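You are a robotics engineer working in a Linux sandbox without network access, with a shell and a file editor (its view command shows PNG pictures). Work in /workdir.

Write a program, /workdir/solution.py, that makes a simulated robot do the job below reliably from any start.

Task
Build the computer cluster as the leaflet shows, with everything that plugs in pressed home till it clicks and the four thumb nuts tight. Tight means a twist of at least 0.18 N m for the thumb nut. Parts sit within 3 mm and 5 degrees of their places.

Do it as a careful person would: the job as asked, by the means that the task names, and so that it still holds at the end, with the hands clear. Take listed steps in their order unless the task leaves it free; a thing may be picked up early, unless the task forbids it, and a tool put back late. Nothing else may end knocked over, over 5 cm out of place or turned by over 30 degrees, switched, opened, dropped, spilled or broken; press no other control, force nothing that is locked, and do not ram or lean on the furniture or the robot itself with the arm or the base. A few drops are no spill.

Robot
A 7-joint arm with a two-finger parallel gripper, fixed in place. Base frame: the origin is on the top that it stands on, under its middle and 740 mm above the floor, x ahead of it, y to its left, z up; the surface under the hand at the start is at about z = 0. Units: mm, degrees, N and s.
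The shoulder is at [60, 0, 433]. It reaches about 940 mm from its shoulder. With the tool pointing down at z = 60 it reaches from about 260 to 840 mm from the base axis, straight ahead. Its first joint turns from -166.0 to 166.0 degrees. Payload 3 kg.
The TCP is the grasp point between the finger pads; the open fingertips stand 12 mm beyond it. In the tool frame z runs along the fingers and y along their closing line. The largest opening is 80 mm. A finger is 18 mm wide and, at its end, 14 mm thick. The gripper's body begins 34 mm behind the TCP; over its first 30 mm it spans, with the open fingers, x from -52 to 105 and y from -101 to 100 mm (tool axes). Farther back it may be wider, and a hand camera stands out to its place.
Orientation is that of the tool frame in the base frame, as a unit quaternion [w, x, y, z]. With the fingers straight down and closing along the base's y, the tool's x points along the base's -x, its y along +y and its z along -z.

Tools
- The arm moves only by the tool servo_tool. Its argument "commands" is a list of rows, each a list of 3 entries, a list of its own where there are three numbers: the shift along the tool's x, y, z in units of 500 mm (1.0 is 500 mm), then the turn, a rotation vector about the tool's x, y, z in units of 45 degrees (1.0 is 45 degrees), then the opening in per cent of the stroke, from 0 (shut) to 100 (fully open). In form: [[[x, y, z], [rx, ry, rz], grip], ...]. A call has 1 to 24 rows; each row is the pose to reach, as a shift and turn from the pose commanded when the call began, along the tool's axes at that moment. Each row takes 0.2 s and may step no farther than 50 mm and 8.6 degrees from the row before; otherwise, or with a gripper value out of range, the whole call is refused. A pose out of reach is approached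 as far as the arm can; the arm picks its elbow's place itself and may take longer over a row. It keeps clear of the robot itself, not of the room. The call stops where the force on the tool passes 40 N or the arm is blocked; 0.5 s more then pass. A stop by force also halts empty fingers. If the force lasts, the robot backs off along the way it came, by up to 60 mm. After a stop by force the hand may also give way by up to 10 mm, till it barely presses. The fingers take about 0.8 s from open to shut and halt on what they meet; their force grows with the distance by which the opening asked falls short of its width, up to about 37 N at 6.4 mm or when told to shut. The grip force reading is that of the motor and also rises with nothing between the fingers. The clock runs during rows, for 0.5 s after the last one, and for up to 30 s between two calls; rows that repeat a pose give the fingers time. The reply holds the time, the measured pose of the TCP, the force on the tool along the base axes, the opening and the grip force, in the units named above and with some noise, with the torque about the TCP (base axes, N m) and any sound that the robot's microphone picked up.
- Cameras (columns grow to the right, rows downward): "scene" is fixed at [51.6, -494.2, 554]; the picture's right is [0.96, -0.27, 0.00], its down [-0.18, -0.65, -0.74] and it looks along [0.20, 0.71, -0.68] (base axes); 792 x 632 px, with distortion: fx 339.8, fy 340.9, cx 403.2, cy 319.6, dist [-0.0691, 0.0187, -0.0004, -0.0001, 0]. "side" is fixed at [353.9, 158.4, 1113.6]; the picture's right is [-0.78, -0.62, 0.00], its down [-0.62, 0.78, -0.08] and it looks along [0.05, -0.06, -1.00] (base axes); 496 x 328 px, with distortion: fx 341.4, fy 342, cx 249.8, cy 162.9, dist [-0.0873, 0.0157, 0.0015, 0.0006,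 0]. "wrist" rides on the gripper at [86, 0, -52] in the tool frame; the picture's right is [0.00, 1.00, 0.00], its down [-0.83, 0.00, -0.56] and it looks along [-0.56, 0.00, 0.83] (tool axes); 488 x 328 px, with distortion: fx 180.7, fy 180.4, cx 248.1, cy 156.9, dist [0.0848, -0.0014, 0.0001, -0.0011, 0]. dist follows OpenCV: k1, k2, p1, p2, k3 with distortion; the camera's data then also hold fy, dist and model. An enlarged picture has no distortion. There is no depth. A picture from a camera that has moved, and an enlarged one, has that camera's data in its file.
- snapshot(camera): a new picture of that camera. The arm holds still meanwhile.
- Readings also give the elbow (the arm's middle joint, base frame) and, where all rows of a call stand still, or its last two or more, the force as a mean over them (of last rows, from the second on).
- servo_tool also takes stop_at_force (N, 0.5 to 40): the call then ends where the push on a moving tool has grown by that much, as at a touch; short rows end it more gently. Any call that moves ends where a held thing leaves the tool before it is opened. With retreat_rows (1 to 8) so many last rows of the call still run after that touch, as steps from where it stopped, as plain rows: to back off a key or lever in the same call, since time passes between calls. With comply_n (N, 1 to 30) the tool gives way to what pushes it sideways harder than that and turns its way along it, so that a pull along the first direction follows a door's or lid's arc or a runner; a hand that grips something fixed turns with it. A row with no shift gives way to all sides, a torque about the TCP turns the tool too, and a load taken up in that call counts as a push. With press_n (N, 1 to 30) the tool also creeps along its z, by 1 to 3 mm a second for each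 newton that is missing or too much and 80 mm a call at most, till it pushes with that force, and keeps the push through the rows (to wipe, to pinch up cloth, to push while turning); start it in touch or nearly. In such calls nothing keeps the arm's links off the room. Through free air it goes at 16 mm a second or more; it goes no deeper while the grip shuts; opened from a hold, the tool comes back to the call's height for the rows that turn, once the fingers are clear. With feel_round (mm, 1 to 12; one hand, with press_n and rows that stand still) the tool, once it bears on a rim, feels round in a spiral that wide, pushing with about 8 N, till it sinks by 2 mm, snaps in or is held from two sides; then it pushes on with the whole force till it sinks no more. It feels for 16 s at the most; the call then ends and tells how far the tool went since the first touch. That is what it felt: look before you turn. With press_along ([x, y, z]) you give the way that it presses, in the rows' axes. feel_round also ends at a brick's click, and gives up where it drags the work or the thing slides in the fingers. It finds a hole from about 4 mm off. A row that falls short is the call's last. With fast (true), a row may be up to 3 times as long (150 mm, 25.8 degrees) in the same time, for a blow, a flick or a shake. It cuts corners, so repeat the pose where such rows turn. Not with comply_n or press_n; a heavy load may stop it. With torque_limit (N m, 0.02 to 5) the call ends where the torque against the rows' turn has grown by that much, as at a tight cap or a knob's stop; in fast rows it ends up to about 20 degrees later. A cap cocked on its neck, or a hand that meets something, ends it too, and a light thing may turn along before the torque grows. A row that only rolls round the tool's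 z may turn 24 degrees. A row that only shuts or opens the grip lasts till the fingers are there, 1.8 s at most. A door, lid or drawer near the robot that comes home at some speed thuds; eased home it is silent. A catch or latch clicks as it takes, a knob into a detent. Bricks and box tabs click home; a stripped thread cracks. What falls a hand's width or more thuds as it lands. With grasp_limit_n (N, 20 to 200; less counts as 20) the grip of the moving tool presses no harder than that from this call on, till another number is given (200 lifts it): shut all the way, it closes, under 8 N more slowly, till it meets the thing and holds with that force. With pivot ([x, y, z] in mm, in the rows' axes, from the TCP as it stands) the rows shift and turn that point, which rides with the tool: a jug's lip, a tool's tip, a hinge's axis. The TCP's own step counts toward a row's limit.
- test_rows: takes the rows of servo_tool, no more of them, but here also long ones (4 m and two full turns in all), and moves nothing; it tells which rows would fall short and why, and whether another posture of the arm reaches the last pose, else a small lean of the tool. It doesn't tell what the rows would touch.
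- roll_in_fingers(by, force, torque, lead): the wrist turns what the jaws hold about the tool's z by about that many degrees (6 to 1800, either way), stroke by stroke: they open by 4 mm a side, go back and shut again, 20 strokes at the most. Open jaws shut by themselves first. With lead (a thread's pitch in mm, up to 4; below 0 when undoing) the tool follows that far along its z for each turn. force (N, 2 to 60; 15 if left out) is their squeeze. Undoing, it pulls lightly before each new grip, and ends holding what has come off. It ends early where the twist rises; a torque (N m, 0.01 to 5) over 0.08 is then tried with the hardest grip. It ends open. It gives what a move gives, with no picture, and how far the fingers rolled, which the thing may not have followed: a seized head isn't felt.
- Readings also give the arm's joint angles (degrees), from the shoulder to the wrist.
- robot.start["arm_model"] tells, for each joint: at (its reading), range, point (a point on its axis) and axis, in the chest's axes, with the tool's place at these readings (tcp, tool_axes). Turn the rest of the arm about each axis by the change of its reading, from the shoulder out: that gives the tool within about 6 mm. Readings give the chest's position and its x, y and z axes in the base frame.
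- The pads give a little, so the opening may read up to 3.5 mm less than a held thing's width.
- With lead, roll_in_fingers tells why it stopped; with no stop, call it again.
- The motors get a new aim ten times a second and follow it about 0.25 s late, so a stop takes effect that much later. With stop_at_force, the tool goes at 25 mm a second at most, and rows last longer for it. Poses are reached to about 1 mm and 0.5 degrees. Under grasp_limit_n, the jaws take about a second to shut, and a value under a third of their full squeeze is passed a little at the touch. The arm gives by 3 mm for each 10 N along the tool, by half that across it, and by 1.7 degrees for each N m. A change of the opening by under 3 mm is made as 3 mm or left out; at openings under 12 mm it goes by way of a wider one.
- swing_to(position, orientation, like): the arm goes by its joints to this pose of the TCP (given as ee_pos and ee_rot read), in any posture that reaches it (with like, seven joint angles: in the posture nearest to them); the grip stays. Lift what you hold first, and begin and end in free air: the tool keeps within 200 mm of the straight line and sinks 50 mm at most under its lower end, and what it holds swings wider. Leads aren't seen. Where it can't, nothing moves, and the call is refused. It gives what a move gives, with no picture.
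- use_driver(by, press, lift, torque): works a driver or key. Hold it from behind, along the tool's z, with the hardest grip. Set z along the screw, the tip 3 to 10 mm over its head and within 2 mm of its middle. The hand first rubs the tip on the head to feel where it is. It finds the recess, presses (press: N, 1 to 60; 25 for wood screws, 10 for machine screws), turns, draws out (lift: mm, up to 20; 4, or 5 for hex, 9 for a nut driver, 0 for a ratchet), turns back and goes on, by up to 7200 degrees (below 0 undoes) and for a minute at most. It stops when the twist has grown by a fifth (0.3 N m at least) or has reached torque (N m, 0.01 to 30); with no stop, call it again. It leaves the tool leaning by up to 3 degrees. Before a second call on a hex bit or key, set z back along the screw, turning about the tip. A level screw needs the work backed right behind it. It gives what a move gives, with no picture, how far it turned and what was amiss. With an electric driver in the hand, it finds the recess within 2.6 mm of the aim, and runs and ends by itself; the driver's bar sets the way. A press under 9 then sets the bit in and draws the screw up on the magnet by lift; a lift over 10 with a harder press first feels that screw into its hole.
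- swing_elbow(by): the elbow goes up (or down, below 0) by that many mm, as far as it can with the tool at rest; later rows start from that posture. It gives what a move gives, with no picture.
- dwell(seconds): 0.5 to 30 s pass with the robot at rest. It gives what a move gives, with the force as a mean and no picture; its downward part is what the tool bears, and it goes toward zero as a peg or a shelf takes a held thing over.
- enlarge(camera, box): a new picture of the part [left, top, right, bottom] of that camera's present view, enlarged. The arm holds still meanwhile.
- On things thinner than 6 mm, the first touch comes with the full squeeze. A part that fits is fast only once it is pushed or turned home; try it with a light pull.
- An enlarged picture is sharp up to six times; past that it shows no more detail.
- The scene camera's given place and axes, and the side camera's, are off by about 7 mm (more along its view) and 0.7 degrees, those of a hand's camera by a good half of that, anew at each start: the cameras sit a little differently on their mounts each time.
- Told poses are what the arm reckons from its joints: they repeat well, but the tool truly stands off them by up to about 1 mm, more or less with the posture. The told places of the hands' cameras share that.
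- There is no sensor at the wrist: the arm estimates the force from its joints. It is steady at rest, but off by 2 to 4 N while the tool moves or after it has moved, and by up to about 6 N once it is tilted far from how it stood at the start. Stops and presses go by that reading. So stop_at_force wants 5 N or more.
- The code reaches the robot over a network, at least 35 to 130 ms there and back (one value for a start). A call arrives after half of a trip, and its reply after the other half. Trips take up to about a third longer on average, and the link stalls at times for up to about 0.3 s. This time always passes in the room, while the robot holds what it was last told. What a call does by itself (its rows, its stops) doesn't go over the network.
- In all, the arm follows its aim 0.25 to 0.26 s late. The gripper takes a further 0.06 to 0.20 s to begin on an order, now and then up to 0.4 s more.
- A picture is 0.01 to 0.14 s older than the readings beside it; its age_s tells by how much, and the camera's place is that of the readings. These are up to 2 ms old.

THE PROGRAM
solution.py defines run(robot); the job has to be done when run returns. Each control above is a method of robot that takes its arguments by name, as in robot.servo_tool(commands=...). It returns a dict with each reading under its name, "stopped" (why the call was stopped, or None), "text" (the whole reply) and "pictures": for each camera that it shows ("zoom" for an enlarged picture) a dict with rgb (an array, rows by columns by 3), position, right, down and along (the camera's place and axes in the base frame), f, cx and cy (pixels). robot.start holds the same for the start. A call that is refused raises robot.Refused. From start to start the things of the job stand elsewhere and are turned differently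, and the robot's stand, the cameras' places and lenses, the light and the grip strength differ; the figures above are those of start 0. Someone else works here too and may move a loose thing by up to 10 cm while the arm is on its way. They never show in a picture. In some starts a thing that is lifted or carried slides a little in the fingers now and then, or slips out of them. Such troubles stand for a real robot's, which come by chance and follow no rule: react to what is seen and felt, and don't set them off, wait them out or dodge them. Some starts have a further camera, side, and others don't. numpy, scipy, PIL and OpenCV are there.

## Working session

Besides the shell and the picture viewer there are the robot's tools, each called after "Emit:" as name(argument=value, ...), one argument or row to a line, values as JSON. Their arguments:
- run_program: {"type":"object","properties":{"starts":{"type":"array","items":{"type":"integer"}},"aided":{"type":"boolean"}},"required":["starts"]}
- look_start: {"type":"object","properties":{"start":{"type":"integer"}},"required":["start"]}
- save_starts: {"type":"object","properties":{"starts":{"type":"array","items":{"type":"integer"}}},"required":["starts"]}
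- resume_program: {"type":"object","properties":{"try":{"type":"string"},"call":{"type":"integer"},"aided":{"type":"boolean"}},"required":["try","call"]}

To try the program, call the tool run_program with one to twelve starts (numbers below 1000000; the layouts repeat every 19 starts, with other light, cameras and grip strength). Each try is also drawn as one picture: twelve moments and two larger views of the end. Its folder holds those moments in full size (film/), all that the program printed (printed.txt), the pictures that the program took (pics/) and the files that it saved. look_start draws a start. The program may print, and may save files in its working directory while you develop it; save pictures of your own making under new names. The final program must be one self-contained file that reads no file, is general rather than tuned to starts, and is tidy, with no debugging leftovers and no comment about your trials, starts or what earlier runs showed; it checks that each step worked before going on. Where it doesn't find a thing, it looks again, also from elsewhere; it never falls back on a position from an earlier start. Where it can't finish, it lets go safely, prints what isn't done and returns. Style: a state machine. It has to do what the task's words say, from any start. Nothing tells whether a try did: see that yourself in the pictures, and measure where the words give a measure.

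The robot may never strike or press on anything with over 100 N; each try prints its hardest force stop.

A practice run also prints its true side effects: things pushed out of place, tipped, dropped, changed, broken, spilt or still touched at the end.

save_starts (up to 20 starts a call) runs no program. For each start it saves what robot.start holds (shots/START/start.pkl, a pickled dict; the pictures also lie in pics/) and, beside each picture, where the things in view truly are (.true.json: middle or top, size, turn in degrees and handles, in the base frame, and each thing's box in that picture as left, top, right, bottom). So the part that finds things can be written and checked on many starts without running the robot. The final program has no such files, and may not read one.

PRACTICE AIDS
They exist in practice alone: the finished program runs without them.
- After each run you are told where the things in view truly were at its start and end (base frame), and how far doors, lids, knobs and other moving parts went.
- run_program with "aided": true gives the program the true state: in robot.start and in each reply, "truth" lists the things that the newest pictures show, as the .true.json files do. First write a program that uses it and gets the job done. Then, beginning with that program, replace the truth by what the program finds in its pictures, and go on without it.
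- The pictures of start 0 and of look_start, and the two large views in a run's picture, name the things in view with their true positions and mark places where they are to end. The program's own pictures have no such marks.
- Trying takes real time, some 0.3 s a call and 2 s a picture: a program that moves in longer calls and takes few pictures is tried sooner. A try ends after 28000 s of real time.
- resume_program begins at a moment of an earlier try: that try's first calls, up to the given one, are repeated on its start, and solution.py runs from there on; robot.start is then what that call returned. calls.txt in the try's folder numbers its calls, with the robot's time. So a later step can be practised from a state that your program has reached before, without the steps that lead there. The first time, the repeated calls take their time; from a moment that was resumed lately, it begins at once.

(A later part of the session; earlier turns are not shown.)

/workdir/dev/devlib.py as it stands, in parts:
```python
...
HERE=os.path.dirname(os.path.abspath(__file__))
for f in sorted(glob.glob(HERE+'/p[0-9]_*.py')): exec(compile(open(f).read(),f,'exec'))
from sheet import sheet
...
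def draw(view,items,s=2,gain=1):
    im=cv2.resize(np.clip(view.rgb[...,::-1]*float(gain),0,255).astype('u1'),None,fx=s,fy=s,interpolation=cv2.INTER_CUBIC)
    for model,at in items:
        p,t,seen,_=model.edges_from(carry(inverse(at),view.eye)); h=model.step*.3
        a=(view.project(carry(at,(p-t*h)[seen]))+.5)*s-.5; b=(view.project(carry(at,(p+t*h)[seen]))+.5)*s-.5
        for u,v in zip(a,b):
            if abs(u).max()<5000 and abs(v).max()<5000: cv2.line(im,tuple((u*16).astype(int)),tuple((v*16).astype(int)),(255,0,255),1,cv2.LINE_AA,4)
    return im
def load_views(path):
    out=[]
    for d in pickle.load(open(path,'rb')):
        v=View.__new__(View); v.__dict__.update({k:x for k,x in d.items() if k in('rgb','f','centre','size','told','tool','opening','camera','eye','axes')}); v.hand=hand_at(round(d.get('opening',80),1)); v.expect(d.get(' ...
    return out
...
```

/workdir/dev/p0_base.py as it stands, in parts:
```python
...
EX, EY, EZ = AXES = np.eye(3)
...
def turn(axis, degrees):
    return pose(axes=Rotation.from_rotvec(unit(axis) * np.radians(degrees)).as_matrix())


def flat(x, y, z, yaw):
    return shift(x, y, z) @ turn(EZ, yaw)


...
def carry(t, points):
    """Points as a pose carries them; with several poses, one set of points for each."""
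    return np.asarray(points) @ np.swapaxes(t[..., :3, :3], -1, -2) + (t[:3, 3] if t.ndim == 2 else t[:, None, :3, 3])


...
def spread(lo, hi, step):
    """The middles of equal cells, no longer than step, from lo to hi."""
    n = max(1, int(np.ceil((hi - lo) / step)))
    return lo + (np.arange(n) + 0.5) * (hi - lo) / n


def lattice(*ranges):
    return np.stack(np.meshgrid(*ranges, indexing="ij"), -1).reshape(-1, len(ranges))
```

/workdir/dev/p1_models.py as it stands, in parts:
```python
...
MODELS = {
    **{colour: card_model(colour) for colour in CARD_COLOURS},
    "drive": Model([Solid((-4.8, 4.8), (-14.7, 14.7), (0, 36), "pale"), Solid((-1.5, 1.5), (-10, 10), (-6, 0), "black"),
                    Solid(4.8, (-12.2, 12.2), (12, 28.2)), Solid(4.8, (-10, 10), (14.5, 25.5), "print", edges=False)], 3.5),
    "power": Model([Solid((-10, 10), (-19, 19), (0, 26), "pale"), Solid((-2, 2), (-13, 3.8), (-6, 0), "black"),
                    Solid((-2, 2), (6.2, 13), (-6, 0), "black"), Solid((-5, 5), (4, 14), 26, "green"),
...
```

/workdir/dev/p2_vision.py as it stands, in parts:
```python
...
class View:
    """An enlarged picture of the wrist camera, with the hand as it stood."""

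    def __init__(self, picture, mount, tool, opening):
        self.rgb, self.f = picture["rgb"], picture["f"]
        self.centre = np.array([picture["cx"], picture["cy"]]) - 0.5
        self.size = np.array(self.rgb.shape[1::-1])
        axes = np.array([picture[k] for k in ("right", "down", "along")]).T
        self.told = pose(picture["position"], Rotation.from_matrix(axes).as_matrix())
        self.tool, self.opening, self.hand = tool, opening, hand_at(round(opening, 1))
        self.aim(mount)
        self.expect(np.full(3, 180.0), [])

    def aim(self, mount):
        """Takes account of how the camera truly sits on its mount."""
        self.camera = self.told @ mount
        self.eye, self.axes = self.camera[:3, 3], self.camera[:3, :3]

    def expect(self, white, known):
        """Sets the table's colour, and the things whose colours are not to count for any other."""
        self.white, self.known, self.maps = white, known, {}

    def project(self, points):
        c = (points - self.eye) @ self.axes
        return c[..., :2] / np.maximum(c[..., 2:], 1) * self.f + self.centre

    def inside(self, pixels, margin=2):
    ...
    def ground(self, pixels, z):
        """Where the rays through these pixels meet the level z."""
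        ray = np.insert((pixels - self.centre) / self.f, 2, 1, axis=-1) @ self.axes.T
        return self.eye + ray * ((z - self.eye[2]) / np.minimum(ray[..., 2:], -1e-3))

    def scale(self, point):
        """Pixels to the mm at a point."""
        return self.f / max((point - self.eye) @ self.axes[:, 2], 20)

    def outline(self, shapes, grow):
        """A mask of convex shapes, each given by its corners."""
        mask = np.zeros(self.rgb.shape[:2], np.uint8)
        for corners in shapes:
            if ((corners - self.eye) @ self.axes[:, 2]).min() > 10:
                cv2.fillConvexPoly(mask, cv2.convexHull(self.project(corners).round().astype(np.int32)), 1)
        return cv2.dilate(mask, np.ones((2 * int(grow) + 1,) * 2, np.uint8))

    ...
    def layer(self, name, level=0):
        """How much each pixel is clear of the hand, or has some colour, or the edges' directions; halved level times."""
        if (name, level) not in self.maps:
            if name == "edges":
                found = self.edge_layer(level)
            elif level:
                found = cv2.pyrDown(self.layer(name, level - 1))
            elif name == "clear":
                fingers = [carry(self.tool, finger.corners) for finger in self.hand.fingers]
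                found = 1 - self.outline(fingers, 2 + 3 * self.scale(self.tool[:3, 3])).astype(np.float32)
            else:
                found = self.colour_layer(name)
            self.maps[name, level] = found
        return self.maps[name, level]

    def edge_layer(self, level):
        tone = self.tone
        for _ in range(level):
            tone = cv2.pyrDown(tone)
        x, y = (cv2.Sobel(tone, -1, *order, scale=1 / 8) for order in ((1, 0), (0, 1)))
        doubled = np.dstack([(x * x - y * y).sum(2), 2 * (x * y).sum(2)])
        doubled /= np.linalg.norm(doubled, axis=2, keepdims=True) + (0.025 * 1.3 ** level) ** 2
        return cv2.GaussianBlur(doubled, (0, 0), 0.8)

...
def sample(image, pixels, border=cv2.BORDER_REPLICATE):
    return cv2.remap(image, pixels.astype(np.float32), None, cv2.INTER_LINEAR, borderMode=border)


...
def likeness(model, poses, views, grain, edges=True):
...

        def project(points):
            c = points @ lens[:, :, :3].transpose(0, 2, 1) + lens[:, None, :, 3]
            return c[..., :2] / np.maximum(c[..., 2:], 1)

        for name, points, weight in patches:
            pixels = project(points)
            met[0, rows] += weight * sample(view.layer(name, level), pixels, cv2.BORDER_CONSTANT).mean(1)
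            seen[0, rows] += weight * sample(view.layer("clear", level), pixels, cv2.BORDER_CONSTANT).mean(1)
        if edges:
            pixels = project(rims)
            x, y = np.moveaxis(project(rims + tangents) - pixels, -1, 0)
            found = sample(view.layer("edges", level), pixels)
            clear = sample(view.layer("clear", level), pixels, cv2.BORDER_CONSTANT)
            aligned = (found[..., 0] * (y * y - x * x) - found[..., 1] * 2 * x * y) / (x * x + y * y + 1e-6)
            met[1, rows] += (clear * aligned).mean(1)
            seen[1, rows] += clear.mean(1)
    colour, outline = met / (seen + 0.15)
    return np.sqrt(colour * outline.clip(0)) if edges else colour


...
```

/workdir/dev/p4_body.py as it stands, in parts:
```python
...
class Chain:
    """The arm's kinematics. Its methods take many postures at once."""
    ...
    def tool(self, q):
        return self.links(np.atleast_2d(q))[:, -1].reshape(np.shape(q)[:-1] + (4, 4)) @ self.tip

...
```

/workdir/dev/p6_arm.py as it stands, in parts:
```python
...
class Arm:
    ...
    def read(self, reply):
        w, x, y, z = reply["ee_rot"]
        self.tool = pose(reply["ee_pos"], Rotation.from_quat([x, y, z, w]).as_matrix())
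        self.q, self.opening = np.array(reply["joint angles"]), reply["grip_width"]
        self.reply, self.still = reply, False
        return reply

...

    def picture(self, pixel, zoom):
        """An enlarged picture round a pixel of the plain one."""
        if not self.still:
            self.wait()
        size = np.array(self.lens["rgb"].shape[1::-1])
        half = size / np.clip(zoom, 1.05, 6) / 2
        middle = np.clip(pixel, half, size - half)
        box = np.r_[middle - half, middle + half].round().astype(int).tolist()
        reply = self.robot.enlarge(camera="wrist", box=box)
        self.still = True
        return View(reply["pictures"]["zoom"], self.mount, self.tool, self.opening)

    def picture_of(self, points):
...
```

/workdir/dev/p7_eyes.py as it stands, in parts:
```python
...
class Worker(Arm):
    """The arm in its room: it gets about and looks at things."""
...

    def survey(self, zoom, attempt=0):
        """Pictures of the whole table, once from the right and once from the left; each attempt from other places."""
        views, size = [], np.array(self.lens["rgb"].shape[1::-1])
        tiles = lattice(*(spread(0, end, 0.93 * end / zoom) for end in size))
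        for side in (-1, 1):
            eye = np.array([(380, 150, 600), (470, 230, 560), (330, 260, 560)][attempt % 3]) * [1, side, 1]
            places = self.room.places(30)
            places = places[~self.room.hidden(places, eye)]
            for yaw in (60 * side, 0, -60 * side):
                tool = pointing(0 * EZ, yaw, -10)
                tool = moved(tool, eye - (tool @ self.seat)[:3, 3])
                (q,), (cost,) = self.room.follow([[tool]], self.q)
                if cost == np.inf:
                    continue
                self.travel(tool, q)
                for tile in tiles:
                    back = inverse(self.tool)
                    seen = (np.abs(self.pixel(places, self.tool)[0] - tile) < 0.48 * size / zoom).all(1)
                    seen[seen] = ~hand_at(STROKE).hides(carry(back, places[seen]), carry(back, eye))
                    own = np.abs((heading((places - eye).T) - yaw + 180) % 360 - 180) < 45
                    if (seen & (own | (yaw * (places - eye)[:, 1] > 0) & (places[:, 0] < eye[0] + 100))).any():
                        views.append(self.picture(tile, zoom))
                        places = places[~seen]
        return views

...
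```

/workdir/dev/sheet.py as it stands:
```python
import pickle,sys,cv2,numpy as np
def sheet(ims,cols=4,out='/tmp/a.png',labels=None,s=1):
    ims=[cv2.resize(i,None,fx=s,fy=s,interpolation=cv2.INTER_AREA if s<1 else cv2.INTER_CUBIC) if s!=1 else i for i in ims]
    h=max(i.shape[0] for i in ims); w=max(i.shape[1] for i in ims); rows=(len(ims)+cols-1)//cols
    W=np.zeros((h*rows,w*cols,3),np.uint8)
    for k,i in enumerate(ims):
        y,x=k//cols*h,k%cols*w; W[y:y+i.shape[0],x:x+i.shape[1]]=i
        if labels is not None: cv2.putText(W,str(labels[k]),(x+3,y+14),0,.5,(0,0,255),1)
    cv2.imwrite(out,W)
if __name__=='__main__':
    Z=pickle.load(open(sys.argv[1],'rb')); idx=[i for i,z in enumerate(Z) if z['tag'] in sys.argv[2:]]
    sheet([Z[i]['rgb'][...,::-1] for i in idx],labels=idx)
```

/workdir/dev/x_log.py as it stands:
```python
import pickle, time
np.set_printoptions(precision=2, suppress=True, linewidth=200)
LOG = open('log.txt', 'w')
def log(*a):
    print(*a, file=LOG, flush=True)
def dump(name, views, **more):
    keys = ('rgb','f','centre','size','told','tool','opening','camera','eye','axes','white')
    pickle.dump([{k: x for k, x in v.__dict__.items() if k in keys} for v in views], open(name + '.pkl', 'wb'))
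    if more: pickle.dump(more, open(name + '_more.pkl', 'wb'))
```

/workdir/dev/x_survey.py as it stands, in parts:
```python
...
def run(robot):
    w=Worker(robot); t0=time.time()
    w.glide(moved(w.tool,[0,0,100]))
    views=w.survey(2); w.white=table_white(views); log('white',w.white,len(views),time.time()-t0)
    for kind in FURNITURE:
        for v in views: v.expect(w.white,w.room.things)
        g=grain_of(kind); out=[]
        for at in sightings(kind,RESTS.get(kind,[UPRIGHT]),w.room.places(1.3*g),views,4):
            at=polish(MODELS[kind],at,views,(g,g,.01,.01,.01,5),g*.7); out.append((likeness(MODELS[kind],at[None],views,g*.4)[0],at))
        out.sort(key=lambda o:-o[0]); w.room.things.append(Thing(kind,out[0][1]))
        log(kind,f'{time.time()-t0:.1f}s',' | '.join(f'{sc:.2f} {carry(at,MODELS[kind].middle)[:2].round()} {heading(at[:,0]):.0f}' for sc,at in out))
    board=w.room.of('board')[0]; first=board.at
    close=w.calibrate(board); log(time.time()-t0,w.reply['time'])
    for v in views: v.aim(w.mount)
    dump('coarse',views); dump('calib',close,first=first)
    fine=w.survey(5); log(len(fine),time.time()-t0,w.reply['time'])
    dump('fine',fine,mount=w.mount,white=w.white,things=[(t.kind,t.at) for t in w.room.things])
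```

```bash
cd /workdir/dev && python3 - <<'EOF'
s=open('p2_vision.py').read()
s=s.replace('''    def __init__(self, picture, mount, tool, opening):
        self.rgb, self.f = picture["rgb"], picture["f"]
''','''    def __init__(self, picture, mount, tool, opening):
        self.rgb, self.f = picture["rgb"], picture["f"]
''')
s=s.replace('''        self.expect(np.full(3, 180.0), [])
''','''        self.white, self.known, self.hidden, self.maps = None, [], None, {}
''')
s=s.replace('''        self.eye, self.axes = self.camera[:3, 3], self.camera[:3, :3]

    def expect(self, white, known):
        """Sets the table's colour, and the things whose colours are not to count for any other."""
        self.white, self.known, self.maps = white, known, {}
''','''        self.eye, self.axes = self.camera[:3, 3], self.camera[:3, :3]

    def prepare(self, white, hidden):
        """Sets the table's colour, and the test for which places the room's fixtures hide."""
        self.white, self.hidden, self.maps = white, hidden, {}

    def discount(self, known):
        """Sets the things whose colours are not to count for any other."""
        self.known, self.maps = known, {key: found for key, found in self.maps.items() if key[0] in ("edges", "clear")}
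''')
s=s.replace('''                fingers = [carry(self.tool, finger.corners) for finger in self.hand.fingers]
                found = 1 - self.outline(fingers, 2 + 3 * self.scale(self.tool[:3, 3])).astype(np.float32)
''','''                found = self.clear_layer()
''')
s=s.replace('''    def edge_layer(self, level):''','''    def clear_layer(self):
        rows, columns = (spread(0, end, 8) for end in self.size[::-1])
        hidden = self.hidden(self.ground(lattice(rows, columns)[:, ::-1], 10), self.eye).reshape(len(rows), -1)
        hidden = cv2.resize(hidden.astype(np.float32), tuple(self.size))
        fingers = [carry(self.tool, finger.corners) for finger in self.hand.fingers]
        return (1 - hidden) * (1 - self.outline(fingers, 2 + 3 * self.scale(self.tool[:3, 3])))

    def edge_layer(self, level):''')
s=s.replace("How much each pixel is clear of the hand, or has","How much each pixel is in the clear, or has")
open('p2_vision.py','w').write(s)
s=open('devlib.py').read()
s=s.replace("v.expect(d.get('white',np.full(3,180.)),[]); out.append(v)","v.known=[]; v.prepare(d.get('white'),lambda p,e: np.zeros(len(p),bool)); out.append(v)")
s=s.replace("for f in sorted(glob","def log(*a): print(*a)\nfor f in sorted(glob")
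open('devlib.py','w').write(s)
s=open('x_survey.py').read()
s=s.replace("for v in views: v.expect(w.white,w.room.things)","for v in views:\n            if kind in('board','deck'): v.prepare(w.white,w.room.hidden)\n            v.discount(w.room.things)")
s=s.replace("w=Worker(robot)","w=Worker(Timed(robot))").replace("    dump('fine'","    log(w.robot.spent, time.process_time())\n    dump('fine'")
open('x_survey.py','w').write(s)
s=open('p6_arm.py').read()
s=s.replace('''        return View(reply["pictures"]["zoom"], self.mount, self.tool, self.opening)
''','''        return View(reply["pictures"]["zoom"], self.mount, self.tool, self.opening)
''')
open('p6_arm.py','w').write(s)
s=open('p7_eyes.py').read()
s=s.replace('''    def survey(self, zoom''','''    def picture(self, pixel, zoom):
        view = super().picture(pixel, zoom)
        view.prepare(self.white, self.room.hidden)
        return view

    def survey(self, zoom''')
open('p7_eyes.py','w').write(s)
EOF
cat >> x_log.py <<'EOF'
class Timed:
    def __init__(self, robot):
        self.robot, self.start, self.Refused, self.spent, self.calls = robot, robot.start, robot.Refused, {}, 0
    def __getattr__(self, name):
        def call(**k):
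            t = time.time(); r = getattr(self.robot, name)(**k); n, s = self.spent.get(name, (0, 0))
            self.spent[name] = (n + 1, round(s + time.time() - t, 1)); self.calls += 1
            return r
        return call
EOF
python3 build.py x_log.py x_survey.py; (for i in $(seq 1 12); do sleep 15; top -bn1 | head -14 | tail -8; done > /tmp/top.txt 2>&1 &)
```

```text
1188 lines
```

Emit:
run_program(
  starts=[1,2,3,4,5,6,7,8],
)

```text
start 1: the program ran to its end; ended at 104 s after 135 calls; force stops 0; side effects: none; picture: runs/009_start1/film.png
truly, at the start (base frame, mm): carrier board middle [126.0, 445.0, 6.0], turned -168.0 degrees; spacer tube middle [183.0, 184.0, 30.0], turned 27.0 degrees; spacer tube middle [472.0, 13.0, 30.0], turned 153.0 degrees; spacer tube middle [203.0, -278.0, 30.0], turned 114.0 degrees; spacer tube middle [386.0, 143.0, 30.0], turned 87.0 degrees; fan deck middle [248.0, -114.0, 12.0], turned -90.0 degrees; red computer card middle [279.0, 297.0, 11.0], turned 105.0 degrees; plug-in drive middle [405.0, 192.0, 5.0], turned -146.0 degrees; yellow computer card middle [375.0, 545.0, 8.0], turned 77.0 degrees; plug-in drive middle [592.0, 412.0, 5.0], turned 23.0 degrees; blue computer card middle [382.0, 90.0, 8.0], turned 174.0 degrees; plug-in drive middle [450.0, 71.0, 5.0], turned -37.0 degrees; purple computer card middle [468.0, 273.0, 8.0], turned 134.0 degrees; plug-in drive middle [187.0, 583.0, 5.0], turned 146.0 degrees; power module middle [471.0, -60.0, 10.0], turned -172.0 degrees; plug-in fuse middle [372.0, 2.0, 3.0], turned -136.0 degrees
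truly, at the end (base frame, mm): carrier board middle [126.0, 445.0, 6.0], turned -168.0 degrees; spacer tube middle [183.0, 184.0, 30.0], turned 27.0 degrees; spacer tube middle [472.0, 13.0, 30.0], turned 153.0 degrees; spacer tube middle [203.0, -278.0, 30.0], turned 114.0 degrees; spacer tube middle [386.0, 143.0, 30.0], turned 87.0 degrees; fan deck middle [248.0, -114.0, 12.0], turned -90.0 degrees; red computer card middle [279.0, 297.0, 11.0], turned 105.0 degrees; plug-in drive middle [405.0, 192.0, 5.0], turned -146.0 degrees; yellow computer card middle [375.0, 545.0, 8.0], turned 77.0 degrees; plug-in drive middle [592.0, 412.0, 5.0], turned 23.0 degrees; blue computer card middle [382.0, 90.0, 8.0], turned 174.0 degrees; plug-in drive middle [450.0, 71.0, 5.0], turned -37.0 degrees; purple computer card middle [468.0, 273.0, 8.0], turned 134.0 degrees; plug-in drive middle [187.0, 583.0, 5.0], turned 146.0 degrees; power module middle [471.0, -60.0, 10.0], turned -172.0 degrees; plug-in fuse middle [372.0, 2.0, 3.0], turned -136.0 degrees

start 2: the program ran to its end; ended at 111 s after 137 calls; force stops 0; side effects: none; picture: runs/009_start2/film.png
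truly, at the start (base frame, mm): carrier board middle [174.0, 440.0, 6.0], turned -107.0 degrees; spacer tube middle [327.0, 8.0, 30.0], turned 8.0 degrees; spacer tube middle [397.0, 255.0, 30.0], turned -17.0 degrees; spacer tube middle [200.0, -264.0, 30.0], turned -155.0 degrees; spacer tube middle [579.0, -251.0, 30.0], turned -36.0 degrees; fan deck middle [217.0, -116.0, 12.0], turned -94.0 degrees; red computer card middle [348.0, 546.0, 8.0], turned 90.0 degrees; plug-in drive middle [131.0, 229.0, 5.0], turned -118.0 degrees; yellow computer card middle [444.0, 309.0, 8.0], turned -90.0 degrees; plug-in drive middle [103.0, 443.0, 6.0], turned 163.0 degrees; blue computer card middle [393.0, 64.0, 8.0], turned 56.0 degrees; plug-in drive middle [397.0, 183.0, 5.0], turned 10.0 degrees; purple computer card middle [443.0, 572.0, 8.0], turned 155.0 degrees; plug-in drive middle [118.0, 344.0, 7.0], turned -110.0 degrees; power module middle [401.0, -43.0, 14.0], turned 8.0 degrees; plug-in fuse middle [475.0, 42.0, 3.0], turned 18.0 degrees
truly, at the end (base frame, mm): carrier board middle [174.0, 440.0, 6.0], turned -107.0 degrees; spacer tube middle [327.0, 8.0, 30.0], turned 8.0 degrees; spacer tube middle [397.0, 255.0, 30.0], turned -17.0 degrees; spacer tube middle [200.0, -264.0, 30.0], turned -155.0 degrees; spacer tube middle [579.0, -251.0, 30.0], turned -36.0 degrees; fan deck middle [217.0, -116.0, 12.0], turned -94.0 degrees; red computer card middle [348.0, 546.0, 8.0], turned 90.0 degrees; plug-in drive middle [131.0, 229.0, 5.0], turned -118.0 degrees; yellow computer card middle [444.0, 309.0, 8.0], turned -90.0 degrees; plug-in drive middle [103.0, 443.0, 6.0], turned 163.0 degrees; blue computer card middle [393.0, 64.0, 8.0], turned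 56.0 degrees; plug-in drive middle [397.0, 183.0, 5.0], turned 10.0 degrees; purple computer card middle [443.0, 572.0, 8.0], turned 155.0 degrees; plug-in drive middle [118.0, 344.0, 7.0], turned -110.0 degrees; power module middle [401.0, -43.0, 14.0], turned 8.0 degrees; plug-in fuse middle [475.0, 42.0, 3.0], turned 18.0 degrees

start 3: the program ran to its end; ended at 130 s after 132 calls; force stops 0; side effects: none; picture: runs/009_start3/film.png
truly, at the start (base frame, mm): carrier board middle [167.0, 629.0, 6.0], turned -113.0 degrees; spacer tube middle [427.0, 300.0, 30.0], turned 55.0 degrees; spacer tube middle [467.0, 222.0, 30.0], turned -157.0 degrees; spacer tube middle [553.0, 52.0, 30.0], turned -106.0 degrees; spacer tube middle [500.0, 275.0, 30.0], turned -61.0 degrees; fan deck middle [217.0, 65.0, 12.0], turned -111.0 degrees; red computer card middle [392.0, 635.0, 26.0], turned 0.0 degrees; plug-in drive middle [313.0, 741.0, 5.0], turned -50.0 degrees; yellow computer card middle [459.0, 469.0, 8.0], turned -172.0 degrees; plug-in drive middle [392.0, 449.0, 5.0], turned 28.0 degrees; blue computer card middle [529.0, 607.0, 8.0], turned 100.0 degrees; plug-in drive middle [119.0, 391.0, 5.0], turned 148.0 degrees; purple computer card middle [403.0, 756.0, 8.0], turned 90.0 degrees; plug-in drive middle [213.0, 567.0, 9.0], turned -31.0 degrees; power module middle [546.0, -82.0, 10.0], turned -56.0 degrees; plug-in fuse middle [387.0, 193.0, 5.0], turned 90.0 degrees
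truly, at the end (base frame, mm): carrier board middle [167.0, 629.0, 6.0], turned -113.0 degrees; spacer tube middle [427.0, 300.0, 30.0], turned 55.0 degrees; spacer tube middle [467.0, 222.0, 30.0], turned -157.0 degrees; spacer tube middle [553.0, 52.0, 30.0], turned -106.0 degrees; spacer tube middle [500.0, 275.0, 30.0], turned -61.0 degrees; fan deck middle [217.0, 65.0, 12.0], turned -111.0 degrees; red computer card middle [392.0, 635.0, 26.0], turned 0.0 degrees; plug-in drive middle [313.0, 741.0, 5.0], turned -50.0 degrees; yellow computer card middle [459.0, 469.0, 8.0], turned -172.0 degrees; plug-in drive middle [392.0, 449.0, 5.0], turned 28.0 degrees; blue computer card middle [529.0, 607.0, 8.0], turned 100.0 degrees; plug-in drive middle [119.0, 391.0, 5.0], turned 148.0 degrees; purple computer card middle [403.0, 756.0, 8.0], turned 90.0 degrees; plug-in drive middle [213.0, 567.0, 9.0], turned -31.0 degrees; power module middle [546.0, -82.0, 10.0], turned -56.0 degrees; plug-in fuse middle [387.0, 193.0, 5.0], turned 90.0 degrees

start 4: the program crashed; ended at 25 s after 40 calls; force stops 0; side effects: none; picture: runs/009_start4/film.png
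truly, at the start (base frame, mm): carrier board middle [249.0, 664.0, 6.0], turned -87.0 degrees; spacer tube middle [481.0, 121.0, 30.0], turned -179.0 degrees; spacer tube middle [492.0, 208.0, 30.0], turned 84.0 degrees; spacer tube middle [292.0, -174.0, 30.0], turned -13.0 degrees; spacer tube middle [415.0, 159.0, 34.0], turned 108.0 degrees; fan deck middle [235.0, 84.0, 12.0], turned -106.0 degrees; red computer card middle [367.0, 765.0, 8.0], turned -159.0 degrees; plug-in drive middle [474.0, 579.0, 11.0], turned -30.0 degrees; yellow computer card middle [489.0, 677.0, 15.0], turned 146.0 degrees; plug-in drive middle [282.0, 606.0, 16.0], turned 93.0 degrees; blue computer card middle [483.0, 507.0, 8.0], turned -5.0 degrees; plug-in drive middle [171.0, 352.0, 5.0], turned 16.0 degrees; purple computer card middle [531.0, 674.0, 8.0], turned 146.0 degrees; plug-in drive middle [440.0, 416.0, 5.0], turned -30.0 degrees; power module middle [561.0, 66.0, 10.0], turned -2.0 degrees; plug-in fuse middle [350.0, -132.0, 3.0], turned -131.0 degrees
truly, at the end (base frame, mm): carrier board middle [249.0, 664.0, 6.0], turned -87.0 degrees; spacer tube middle [481.0, 121.0, 30.0], turned -179.0 degrees; spacer tube middle [492.0, 208.0, 30.0], turned 84.0 degrees; spacer tube middle [292.0, -174.0, 30.0], turned -13.0 degrees; spacer tube middle [415.0, 159.0, 34.0], turned 108.0 degrees; fan deck middle [235.0, 84.0, 12.0], turned -106.0 degrees; red computer card middle [367.0, 765.0, 8.0], turned -159.0 degrees; plug-in drive middle [474.0, 579.0, 11.0], turned -30.0 degrees; yellow computer card middle [489.0, 677.0, 15.0], turned 146.0 degrees; plug-in drive middle [282.0, 606.0, 16.0], turned 93.0 degrees; blue computer card middle [483.0, 507.0,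 8.0], turned -5.0 degrees; plug-in drive middle [171.0, 352.0, 5.0], turned 16.0 degrees; purple computer card middle [531.0, 674.0, 8.0], turned 146.0 degrees; plug-in drive middle [440.0, 416.0, 5.0], turned -30.0 degrees; power module middle [561.0, 66.0, 10.0], turned -2.0 degrees; plug-in fuse middle [350.0, -132.0, 3.0], turned -131.0 degrees
Traceback (most recent call last):
  File "solution.py", line 1183, in run
    close=w.calibrate(board); log(time.time()-t0,w.reply['time'])
  File "solution.py", line 1122, in calibrate
    views = self.look_round(corners, 250, 4) + self.look_round(corners, 150, 4)
            ~~~~~~~~~~~~~~~^^^^^^^^^^^^^^^^^
  File "solution.py", line 1113, in look_round
    raise Fault("no place to look from")
<run_path>.Fault: no place to look from

start 5: the program ran to its end; ended at 107 s after 137 calls; force stops 0; side effects: none; picture: runs/009_start5/film.png
truly, at the start (base frame, mm): carrier board middle [193.0, 410.0, 6.0], turned 39.0 degrees; spacer tube middle [338.0, -231.0, 34.0], turned 78.0 degrees; spacer tube middle [414.0, -259.0, 34.0], turned 14.0 degrees; spacer tube middle [253.0, -415.0, 30.0], turned -150.0 degrees; spacer tube middle [463.0, -92.0, 30.0], turned 130.0 degrees; fan deck middle [146.0, -254.0, 12.0], turned -104.0 degrees; red computer card middle [494.0, 484.0, 8.0], turned 59.0 degrees; plug-in drive middle [153.0, 468.0, 9.0], turned 98.0 degrees; yellow computer card middle [410.0, 409.0, 32.0], turned -43.0 degrees; plug-in drive middle [458.0, 143.0, 5.0], turned -11.0 degrees; blue computer card middle [169.0, 189.0, 8.0], turned 93.0 degrees; plug-in drive middle [206.0, 412.0, 16.0], turned 129.0 degrees; purple computer card middle [471.0, 97.0, 8.0], turned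 94.0 degrees; plug-in drive middle [386.0, 212.0, 5.0], turned -130.0 degrees; power module middle [462.0, -393.0, 10.0], turned 57.0 degrees; plug-in fuse middle [548.0, -258.0, 3.0], turned 25.0 degrees
truly, at the end (base frame, mm): carrier board middle [193.0, 410.0, 6.0], turned 39.0 degrees; spacer tube middle [338.0, -231.0, 34.0], turned 78.0 degrees; spacer tube middle [414.0, -259.0, 34.0], turned 14.0 degrees; spacer tube middle [253.0, -415.0, 30.0], turned -150.0 degrees; spacer tube middle [463.0, -92.0, 30.0], turned 130.0 degrees; fan deck middle [146.0, -254.0, 12.0], turned -104.0 degrees; red computer card middle [494.0, 484.0, 8.0], turned 59.0 degrees; plug-in drive middle [153.0, 468.0, 9.0], turned 98.0 degrees; yellow computer card middle [410.0, 409.0, 32.0], turned -43.0 degrees; plug-in drive middle [458.0, 143.0, 5.0], turned -11.0 degrees; blue computer card middle [169.0, 189.0, 8.0], turned 93.0 degrees; plug-in drive middle [206.0, 412.0, 16.0], turned 129.0 degrees; purple computer card middle [471.0, 97.0, 8.0], turned 94.0 degrees; plug-in drive middle [386.0, 212.0, 5.0], turned -130.0 degrees; power module middle [462.0, -393.0, 10.0], turned 57.0 degrees; plug-in fuse middle [548.0, -258.0, 3.0], turned 25.0 degrees

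start 6: the program ran to its end; ended at 105 s after 132 calls; force stops 0; side effects: none; picture: runs/009_start6/film.png
truly, at the start (base frame, mm): carrier board middle [121.0, 332.0, 6.0], turned -40.0 degrees; spacer tube middle [477.0, -29.0, 30.0], turned 43.0 degrees; spacer tube middle [485.0, -401.0, 7.0], turned -93.0 degrees; spacer tube middle [374.0, -366.0, 34.0], turned 174.0 degrees; spacer tube middle [305.0, -225.0, 30.0], turned -1.0 degrees; fan deck middle [159.0, -322.0, 12.0], turned -93.0 degrees; red computer card middle [379.0, 345.0, 8.0], turned 89.0 degrees; plug-in drive middle [331.0, 308.0, 11.0], turned 177.0 degrees; yellow computer card middle [529.0, 308.0, 8.0], turned -141.0 degrees; plug-in drive middle [142.0, 269.0, 17.0], turned 132.0 degrees; blue computer card middle [488.0, 77.0, 8.0], turned 3.0 degrees; plug-in drive middle [478.0, 324.0, 7.0], turned 0.0 degrees; purple computer card middle [402.0, 98.0, 8.0], turned -162.0 degrees; plug-in drive middle [204.0, 253.0, 6.0], turned -40.0 degrees; power module middle [364.0, -405.0, 15.0], turned 78.0 degrees; plug-in fuse middle [257.0, -393.0, 3.0], turned 92.0 degrees
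truly, at the end (base frame, mm): carrier board middle [121.0, 332.0, 6.0], turned -40.0 degrees; spacer tube middle [477.0, -29.0, 30.0], turned 43.0 degrees; spacer tube middle [485.0, -401.0, 7.0], turned -93.0 degrees; spacer tube middle [374.0, -366.0, 34.0], turned 174.0 degrees; spacer tube middle [305.0, -225.0, 30.0], turned -1.0 degrees; fan deck middle [159.0, -322.0, 12.0], turned -93.0 degrees; red computer card middle [379.0, 345.0, 8.0], turned 89.0 degrees; plug-in drive middle [331.0, 308.0, 11.0], turned 177.0 degrees; yellow computer card middle [529.0, 308.0, 8.0], turned -141.0 degrees; plug-in drive middle [142.0, 269.0, 17.0], turned 132.0 degrees; blue computer card middle [488.0, 77.0, 8.0], turned 3.0 degrees; plug-in drive middle [478.0, 324.0, 7.0], turned 0.0 degrees; purple computer card middle [402.0, 98.0, 8.0], turned -162.0 degrees; plug-in drive middle [204.0, 253.0, 6.0], turned -40.0 degrees; power module middle [364.0, -405.0, 15.0], turned 78.0 degrees; plug-in fuse middle [257.0, -393.0, 3.0], turned 92.0 degrees

start 7: the program ran to its end; ended at 99 s after 131 calls; force stops 0; side effects: none; picture: runs/009_start7/film.png
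truly, at the start (base frame, mm): carrier board middle [396.0, 249.0, 6.0], turned -128.0 degrees; spacer tube middle [412.0, -384.0, 30.0], turned -24.0 degrees; spacer tube middle [254.0, 80.0, 30.0], turned 47.0 degrees; spacer tube middle [20.0, -323.0, 30.0], turned -178.0 degrees; spacer tube middle [353.0, -428.0, 30.0], turned 144.0 degrees; fan deck middle [129.0, -183.0, 12.0], turned -129.0 degrees; red computer card middle [554.0, -127.0, 8.0], turned 161.0 degrees; plug-in drive middle [347.0, 260.0, 16.0], turned 52.0 degrees; yellow computer card middle [724.0, 239.0, 8.0], turned 60.0 degrees; plug-in drive middle [549.0, 26.0, 5.0], turned 118.0 degrees; blue computer card middle [481.0, -92.0, 8.0], turned -3.0 degrees; plug-in drive middle [457.0, 136.0, 5.0], turned -137.0 degrees; purple computer card middle [823.0, 128.0, 8.0], turned 26.0 degrees; plug-in drive middle [315.0, 216.0, 15.0], turned -38.0 degrees; power module middle [158.0, -411.0, 12.0], turned -135.0 degrees; plug-in fuse middle [214.0, -236.0, 3.0], turned -45.0 degrees
truly, at the end (base frame, mm): carrier board middle [396.0, 249.0, 6.0], turned -128.0 degrees; spacer tube middle [412.0, -384.0, 30.0], turned -24.0 degrees; spacer tube middle [254.0, 80.0, 30.0], turned 47.0 degrees; spacer tube middle [20.0, -323.0, 30.0], turned -178.0 degrees; spacer tube middle [353.0, -428.0, 30.0], turned 144.0 degrees; fan deck middle [129.0, -183.0, 12.0], turned -129.0 degrees; red computer card middle [554.0, -127.0, 8.0], turned 161.0 degrees; plug-in drive middle [347.0, 260.0, 16.0], turned 52.0 degrees; yellow computer card middle [724.0, 239.0, 8.0], turned 60.0 degrees; plug-in drive middle [549.0, 26.0, 5.0], turned 118.0 degrees; blue computer card middle [481.0, -92.0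, 8.0], turned -3.0 degrees; plug-in drive middle [457.0, 136.0, 5.0], turned -137.0 degrees; purple computer card middle [823.0, 128.0, 8.0], turned 26.0 degrees; plug-in drive middle [315.0, 216.0, 15.0], turned -38.0 degrees; power module middle [158.0, -411.0, 12.0], turned -135.0 degrees; plug-in fuse middle [214.0, -236.0, 3.0], turned -45.0 degrees

start 8: the program ran to its end; ended at 110 s after 127 calls; force stops 0; side effects: none; picture: runs/009_start8/film.png
truly, at the start (base frame, mm): carrier board middle [521.0, 258.0, 6.0], turned -116.0 degrees; spacer tube middle [246.0, 47.0, 30.0], turned 172.0 degrees; spacer tube middle [354.0, -175.0, 30.0], turned -143.0 degrees; spacer tube middle [491.0, -194.0, 30.0], turned -117.0 degrees; spacer tube middle [284.0, -437.0, 30.0], turned -70.0 degrees; fan deck middle [147.0, -206.0, 12.0], turned -131.0 degrees; red computer card middle [536.0, -38.0, 8.0], turned -17.0 degrees; plug-in drive middle [800.0, 42.0, 5.0], turned -59.0 degrees; yellow computer card middle [809.0, 114.0, 8.0], turned 17.0 degrees; plug-in drive middle [323.0, 181.0, 5.0], turned 87.0 degrees; blue computer card middle [763.0, 3.0, 8.0], turned -156.0 degrees; plug-in drive middle [611.0, 273.0, 6.0], turned -26.0 degrees; purple computer card middle [439.0, -141.0, 8.0], turned 84.0 degrees; plug-in drive middle [562.0, 179.0, 6.0], turned -26.0 degrees; power module middle [320.0, -394.0, 10.0], turned -120.0 degrees; plug-in fuse middle [137.0, -472.0, 3.0], turned 85.0 degrees
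truly, at the end (base frame, mm): carrier board middle [521.0, 258.0, 6.0], turned -116.0 degrees; spacer tube middle [246.0, 47.0, 30.0], turned 172.0 degrees; spacer tube middle [354.0, -175.0, 30.0], turned -143.0 degrees; spacer tube middle [491.0, -194.0, 30.0], turned -117.0 degrees; spacer tube middle [284.0, -437.0, 30.0], turned -70.0 degrees; fan deck middle [147.0, -206.0, 12.0], turned -131.0 degrees; red computer card middle [536.0, -38.0, 8.0], turned -17.0 degrees; plug-in drive middle [800.0, 42.0, 5.0], turned -59.0 degrees; yellow computer card middle [809.0, 114.0, 8.0], turned 17.0 degrees; plug-in drive middle [323.0, 181.0, 5.0], turned 87.0 degrees; blue computer card middle [763.0, 3.0, 8.0], turned -156.0 degrees; plug-in drive middle [611.0, 273.0, 6.0], turned -26.0 degrees; purple computer card middle [439.0, -141.0, 8.0], turned 84.0 degrees; plug-in drive middle [562.0, 179.0, 6.0], turned -26.0 degrees; power module middle [320.0, -394.0, 10.0], turned -120.0 degrees; plug-in fuse middle [137.0, -472.0, 3.0], turned 85.0 degrees
```

```bash
cd /workdir; head -30 /tmp/top.txt | tail -16; for s in 1 2 3 4 5 6 7 8; do echo == $s; grep -v -E "^calib (10|3)" runs/009_start$s/log.txt | cut -c1-62 | head -8 | awk '{printf "%s; ", substr($0,1,62)}' | sed 's/| 0\.\([0-9]*\) [^;]*;/| .\1;/g'; echo; tail -n 2 runs/009_start$s/log.txt; done
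```

```text
    6 root       0 -20       0      0      0 I   0.0   0.0   0:00.00 kworker/R+
    7 root       0 -20       0      0      0 I   0.0   0.0   0:00.00 kworker/R+
  PID USER      PR  NI    VIRT    RES    SHR S  %CPU  %MEM     TIME+ COMMAND
 2516 agent     20   0   19220  15484   8736 S   5.0   0.4   0:00.14 python3.13
 2519 agent     20   0  428604 106604  53964 S   5.0   2.6   0:00.74 python3.13
    1 root      10 -10   71696  17820   9960 S   0.0   0.4   0:16.56 process_a+
    2 root      20   0       0      0      0 S   0.0   0.0   0:00.00 kthreadd
    3 root      20   0       0      0      0 S   0.0   0.0   0:00.00 pool_work+
    4 root       0 -20       0      0      0 I   0.0   0.0   0:00.00 kworker/R+
    5 root       0 -20       0      0      0 I   0.0   0.0   0:00.00 kworker/R+
  PID USER      PR  NI    VIRT    RES    SHR S  %CPU  %MEM     TIME+ COMMAND
 2563 agent     20   0  267412  53512  28992 R  88.1   1.3   0:00.22 python3.13
    1 root      10 -10   72724  18868   9960 S   4.9   0.5   0:16.75 process_a+
   15 root      20   0       0      0      0 I   4.9   0.0   0:00.37 rcu_preem+
  648 root      20   0       0      0      0 I   4.9   0.0   0:12.54 kdamond.0
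 2532 agent     20   0   19392  15748   8736 S   4.9   0.4   0:00.20 python3.13
== 1
white [194. 193. 184.] 26 57.42626190185547; board 67.9s 0.61 [124. 451.] -168 | .23; leaflet 76.5s 0.43 [638. 154.] -90 | .17; deck 83.5s 0.57 [618.   1.] 179 | .56; base 96.8s 0.50 [283. 156.] 90 | .41; card tray 119.6s 0.72 [402. 432.] -90 | .65; power tray 137.8s 0.68 [ 402. -133.] -89 | .63; calib 1.5 [-4.1  -0.63 -4.4   0.24 -0.06  0.11] 0.049832628047; 
59 247.8153657913208 102.6
{'servo_tool': (21, 24.9), 'swing_to': (21, 58.9), 'enlarge': (93, 73.6)} 33.204464075
== 2
white [181. 172. 166.] 25 48.29206728935242; board 72.9s 0.56 [171. 434.] -107 | .33; leaflet 104.4s 0.43 [653. 121.] -91 | .11; deck 116.1s 0.65 [582. 176.] 91 | .64; base 125.1s 0.51 [281. 148.] 90 | .38; card tray 137.3s 0.70 [397. 419.] -90 | .65; power tray 146.2s 0.69 [ 397. -129.] -89 | .62; calib 1.5 [ 0.42  1.5  -3.25 -0.38 -0.44 -0.06] 0.093891953971; 
62 241.87635707855225 108.8
{'servo_tool': (21, 22.4), 'swing_to': (21, 50.9), 'enlarge': (95, 65.1)} 38.856898306
== 3
white [227. 221. 210.] 26 56.41110014915466; board 68.2s 0.52 [169. 628.] -113 | .35; leaflet 79.4s 0.18 [334. 594.] -17 | .16; deck 85.4s 0.49 [335. 535.] -179 | .47; base 99.3s 0.59 [281. 354.] 90 | .39; card tray 118.6s 0.50 [23. 51.] 3 | .48; power tray 133.5s 0.68 [398.  66.] 90 | .51; calib 1.5 [-1.4  -3.69 -5.6  -0.46 -0.12 -0.02] 0.090105168413; 
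47 249.54831552505493 129.0
{'servo_tool': (21, 21.6), 'swing_to': (30, 74.1), 'enlarge': (81, 71.1)} 31.341168728
== 4
white [147. 155. 151.] 26 48.845279932022095; board 75.6s 0.55 [242. 664.] -87 | .24; leaflet 99.8s 0.28 [355. 592.] 104 | .13; deck 112.8s 0.41 [455. 504.] 80 | .28; base 119.3s 0.56 [276. 354.] 90 | .34; card tray 128.4s 0.48 [394.  45.] -88 | .33; power tray 140.7s 0.28 [ 471. -325.] -179 | .25; 
card tray 128.4s 0.48 [394.  45.] -88 | 0.33 [372. 123.] -1 | 0.32 [401. 151.] -98 | 0.18 [711. 213.] 143
power tray 140.7s 0.28 [ 471. -325.] -179 | 0.25 [637. 218.] -3 | 0.22 [795. 306.] 62 | 0.20 [755. 230.] 56
== 5
white [175. 170. 161.] 26 50.123656034469604; board 79.0s 0.56 [191. 408.] 39 | .31; leaflet 120.5s 0.47 [651.  93.] -91 | .15; deck 131.8s 0.66 [576. 179.] 93 | .63; base 140.9s 0.48 [282.  48.] 90 | .36; card tray 148.0s 0.67 [424. 359.] -93 | .57; power tray 151.2s 0.76 [ 369. -205.] -89 | .60; calib 1.5 [-0.14  3.06  2.55  0.05  0.14 -0.02] 0.114919806615; 
62 242.11676359176636 105.6
{'servo_tool': (20, 22.3), 'swing_to': (21, 47.6), 'enlarge': (96, 65.8)} 43.252113772
== 6
white [174. 166. 156.] 25 55.93488931655884; board 67.1s 0.56 [118. 333.] -40 | .21; leaflet 88.3s 0.51 [637. -48.] -90 | .11; deck 109.5s 0.59 [ 563. -111.] 90 | .59; base 125.8s 0.51 [283. -49.] 90 | .33; card tray 144.9s 0.74 [400. 227.] -90 | .60; power tray 154.3s 0.63 [ 399. -331.] 90 | .60; calib 1.5 [-2.33  1.76 -1.84  0.07 -0.05  0.02] 0.060778967396; 
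59 255.0361762046814 103.1
{'servo_tool': (19, 25.7), 'swing_to': (21, 55.9), 'enlarge': (92, 68.6)} 39.010860957
== 7
white [192. 190. 179.] 27 56.051159143447876; board 69.4s 0.56 [397. 251.] -128 | .22; leaflet 84.6s 0.52 [ 639. -264.] -139 | .18; deck 99.7s 0.53 [ 496. -351.] 121 | .52; base 117.6s 0.48 [380. -21.] 45 | .38; card tray 138.5s 0.70 [679. 109.] -136 | .57; power tray 148.5s 0.73 [ 255. -303.] -135 | .62; calib 1.5 [-3.46  0.7  -4.04  0.13 -0.09  0.1 ] 0.075252344464; 
55 248.229505777359 98.3
{'servo_tool': (21, 25.4), 'swing_to': (20, 53.4), 'enlarge': (90, 70.2)} 36.860099909
== 8
white [169. 168. 161.] 25 50.51320433616638; board 79.8s 0.62 [519. 259.] -116 | .23; leaflet 105.8s 0.46 [ 635. -274.] -137 | .19; deck 116.3s 0.71 [ 653. -163.] 44 | .58; base 125.0s 0.46 [373. -22.] 45 | .39; card tray 135.9s 0.71 [678.  93.] -137 | .59; power tray 143.2s 0.73 [ 252. -306.] -135 | .44; calib 1.5 [-0.3  -1.69  7.59 -0.21  0.21 -0.25] 0.097966327721; 
53 235.57412815093994 107.8
{'servo_tool': (21, 20.4), 'swing_to': (20, 50.5), 'enlarge': (86, 65.9)} 36.028042164
```

```bash
cd /workdir/dev && python3 - <<'EOF'
s=open('p2_vision.py').read()
s=s.replace('''            seen[0, rows] += weight * sample(view.layer("clear", level), pixels, cv2.BORDER_CONSTANT).mean(1)
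''','''            seen[0, rows] += weight * sample(view.layer("due", level), pixels, cv2.BORDER_CONSTANT).mean(1)
''')
s=s.replace('''            found = sample(view.layer("edges", level), pixels)
            clear = sample(view.layer("clear", level), pixels, cv2.BORDER_CONSTANT)
''','''            found = sample(view.layer("edges", level), pixels, cv2.BORDER_CONSTANT)
''')
s=s.replace('''            met[1, rows] += (clear * aligned).mean(1)
            seen[1, rows] += clear.mean(1)
''','''            met[1, rows] += aligned.mean(1)
            seen[1, rows] += sample(view.layer("due", level), pixels, cv2.BORDER_CONSTANT).mean(1)
''')
s=s.replace('''                found = self.edge_layer(level)
''','''                found = self.edge_layer(level) * self.layer("clear", level)[..., None]
            elif name == "due":
                found = 0.5 + 0.5 * self.layer("clear", level)
''')
s=s.replace("colour, outline = met / (seen + 0.15)","colour, outline = met / np.maximum(seen, 0.9)")
open('p2_vision.py','w').write(s)
EOF
cat >> devlib.py <<'EOF'
import json,time
def run_dir(s): return sorted(d for d in glob.glob(f'/workdir/runs/0*_start{s}') if os.path.exists(d+'/fine.pkl'))[-1]
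def chain_for(s): return Chain(pickle.load(open(f'/workdir/shots/{s%19}/start.pkl','rb')))
def truth(s):
    seen={}
    for f in sorted(glob.glob(f'/workdir/shots/{s%19}/pics/*.true.json')):
        for t in json.load(open(f))['things']: seen[(t['name'],tuple(t['centre']))]=t
    K={'carrier':'board','fan':'deck'}
    for t in seen.values(): n=t['name'].replace(' computer card','').replace('plug-in ','').split()[0]; t['kind']=K.get(n,n)
    return list(seen.values())
EOF
python3 - <<'EOF'
from devlib import *
V=load_views(run_dir(3)+'/coarse.pkl'); m=pickle.load(open(run_dir(3)+'/fine_more.pkl','rb'))
L=flat(530,345,0,-89)@turn(EX,57)
sheet([draw(v,[(MODELS['leaflet'],L)],1) for v in V],cols=6,s=.6)
EOF
```

```text
(no output)
```

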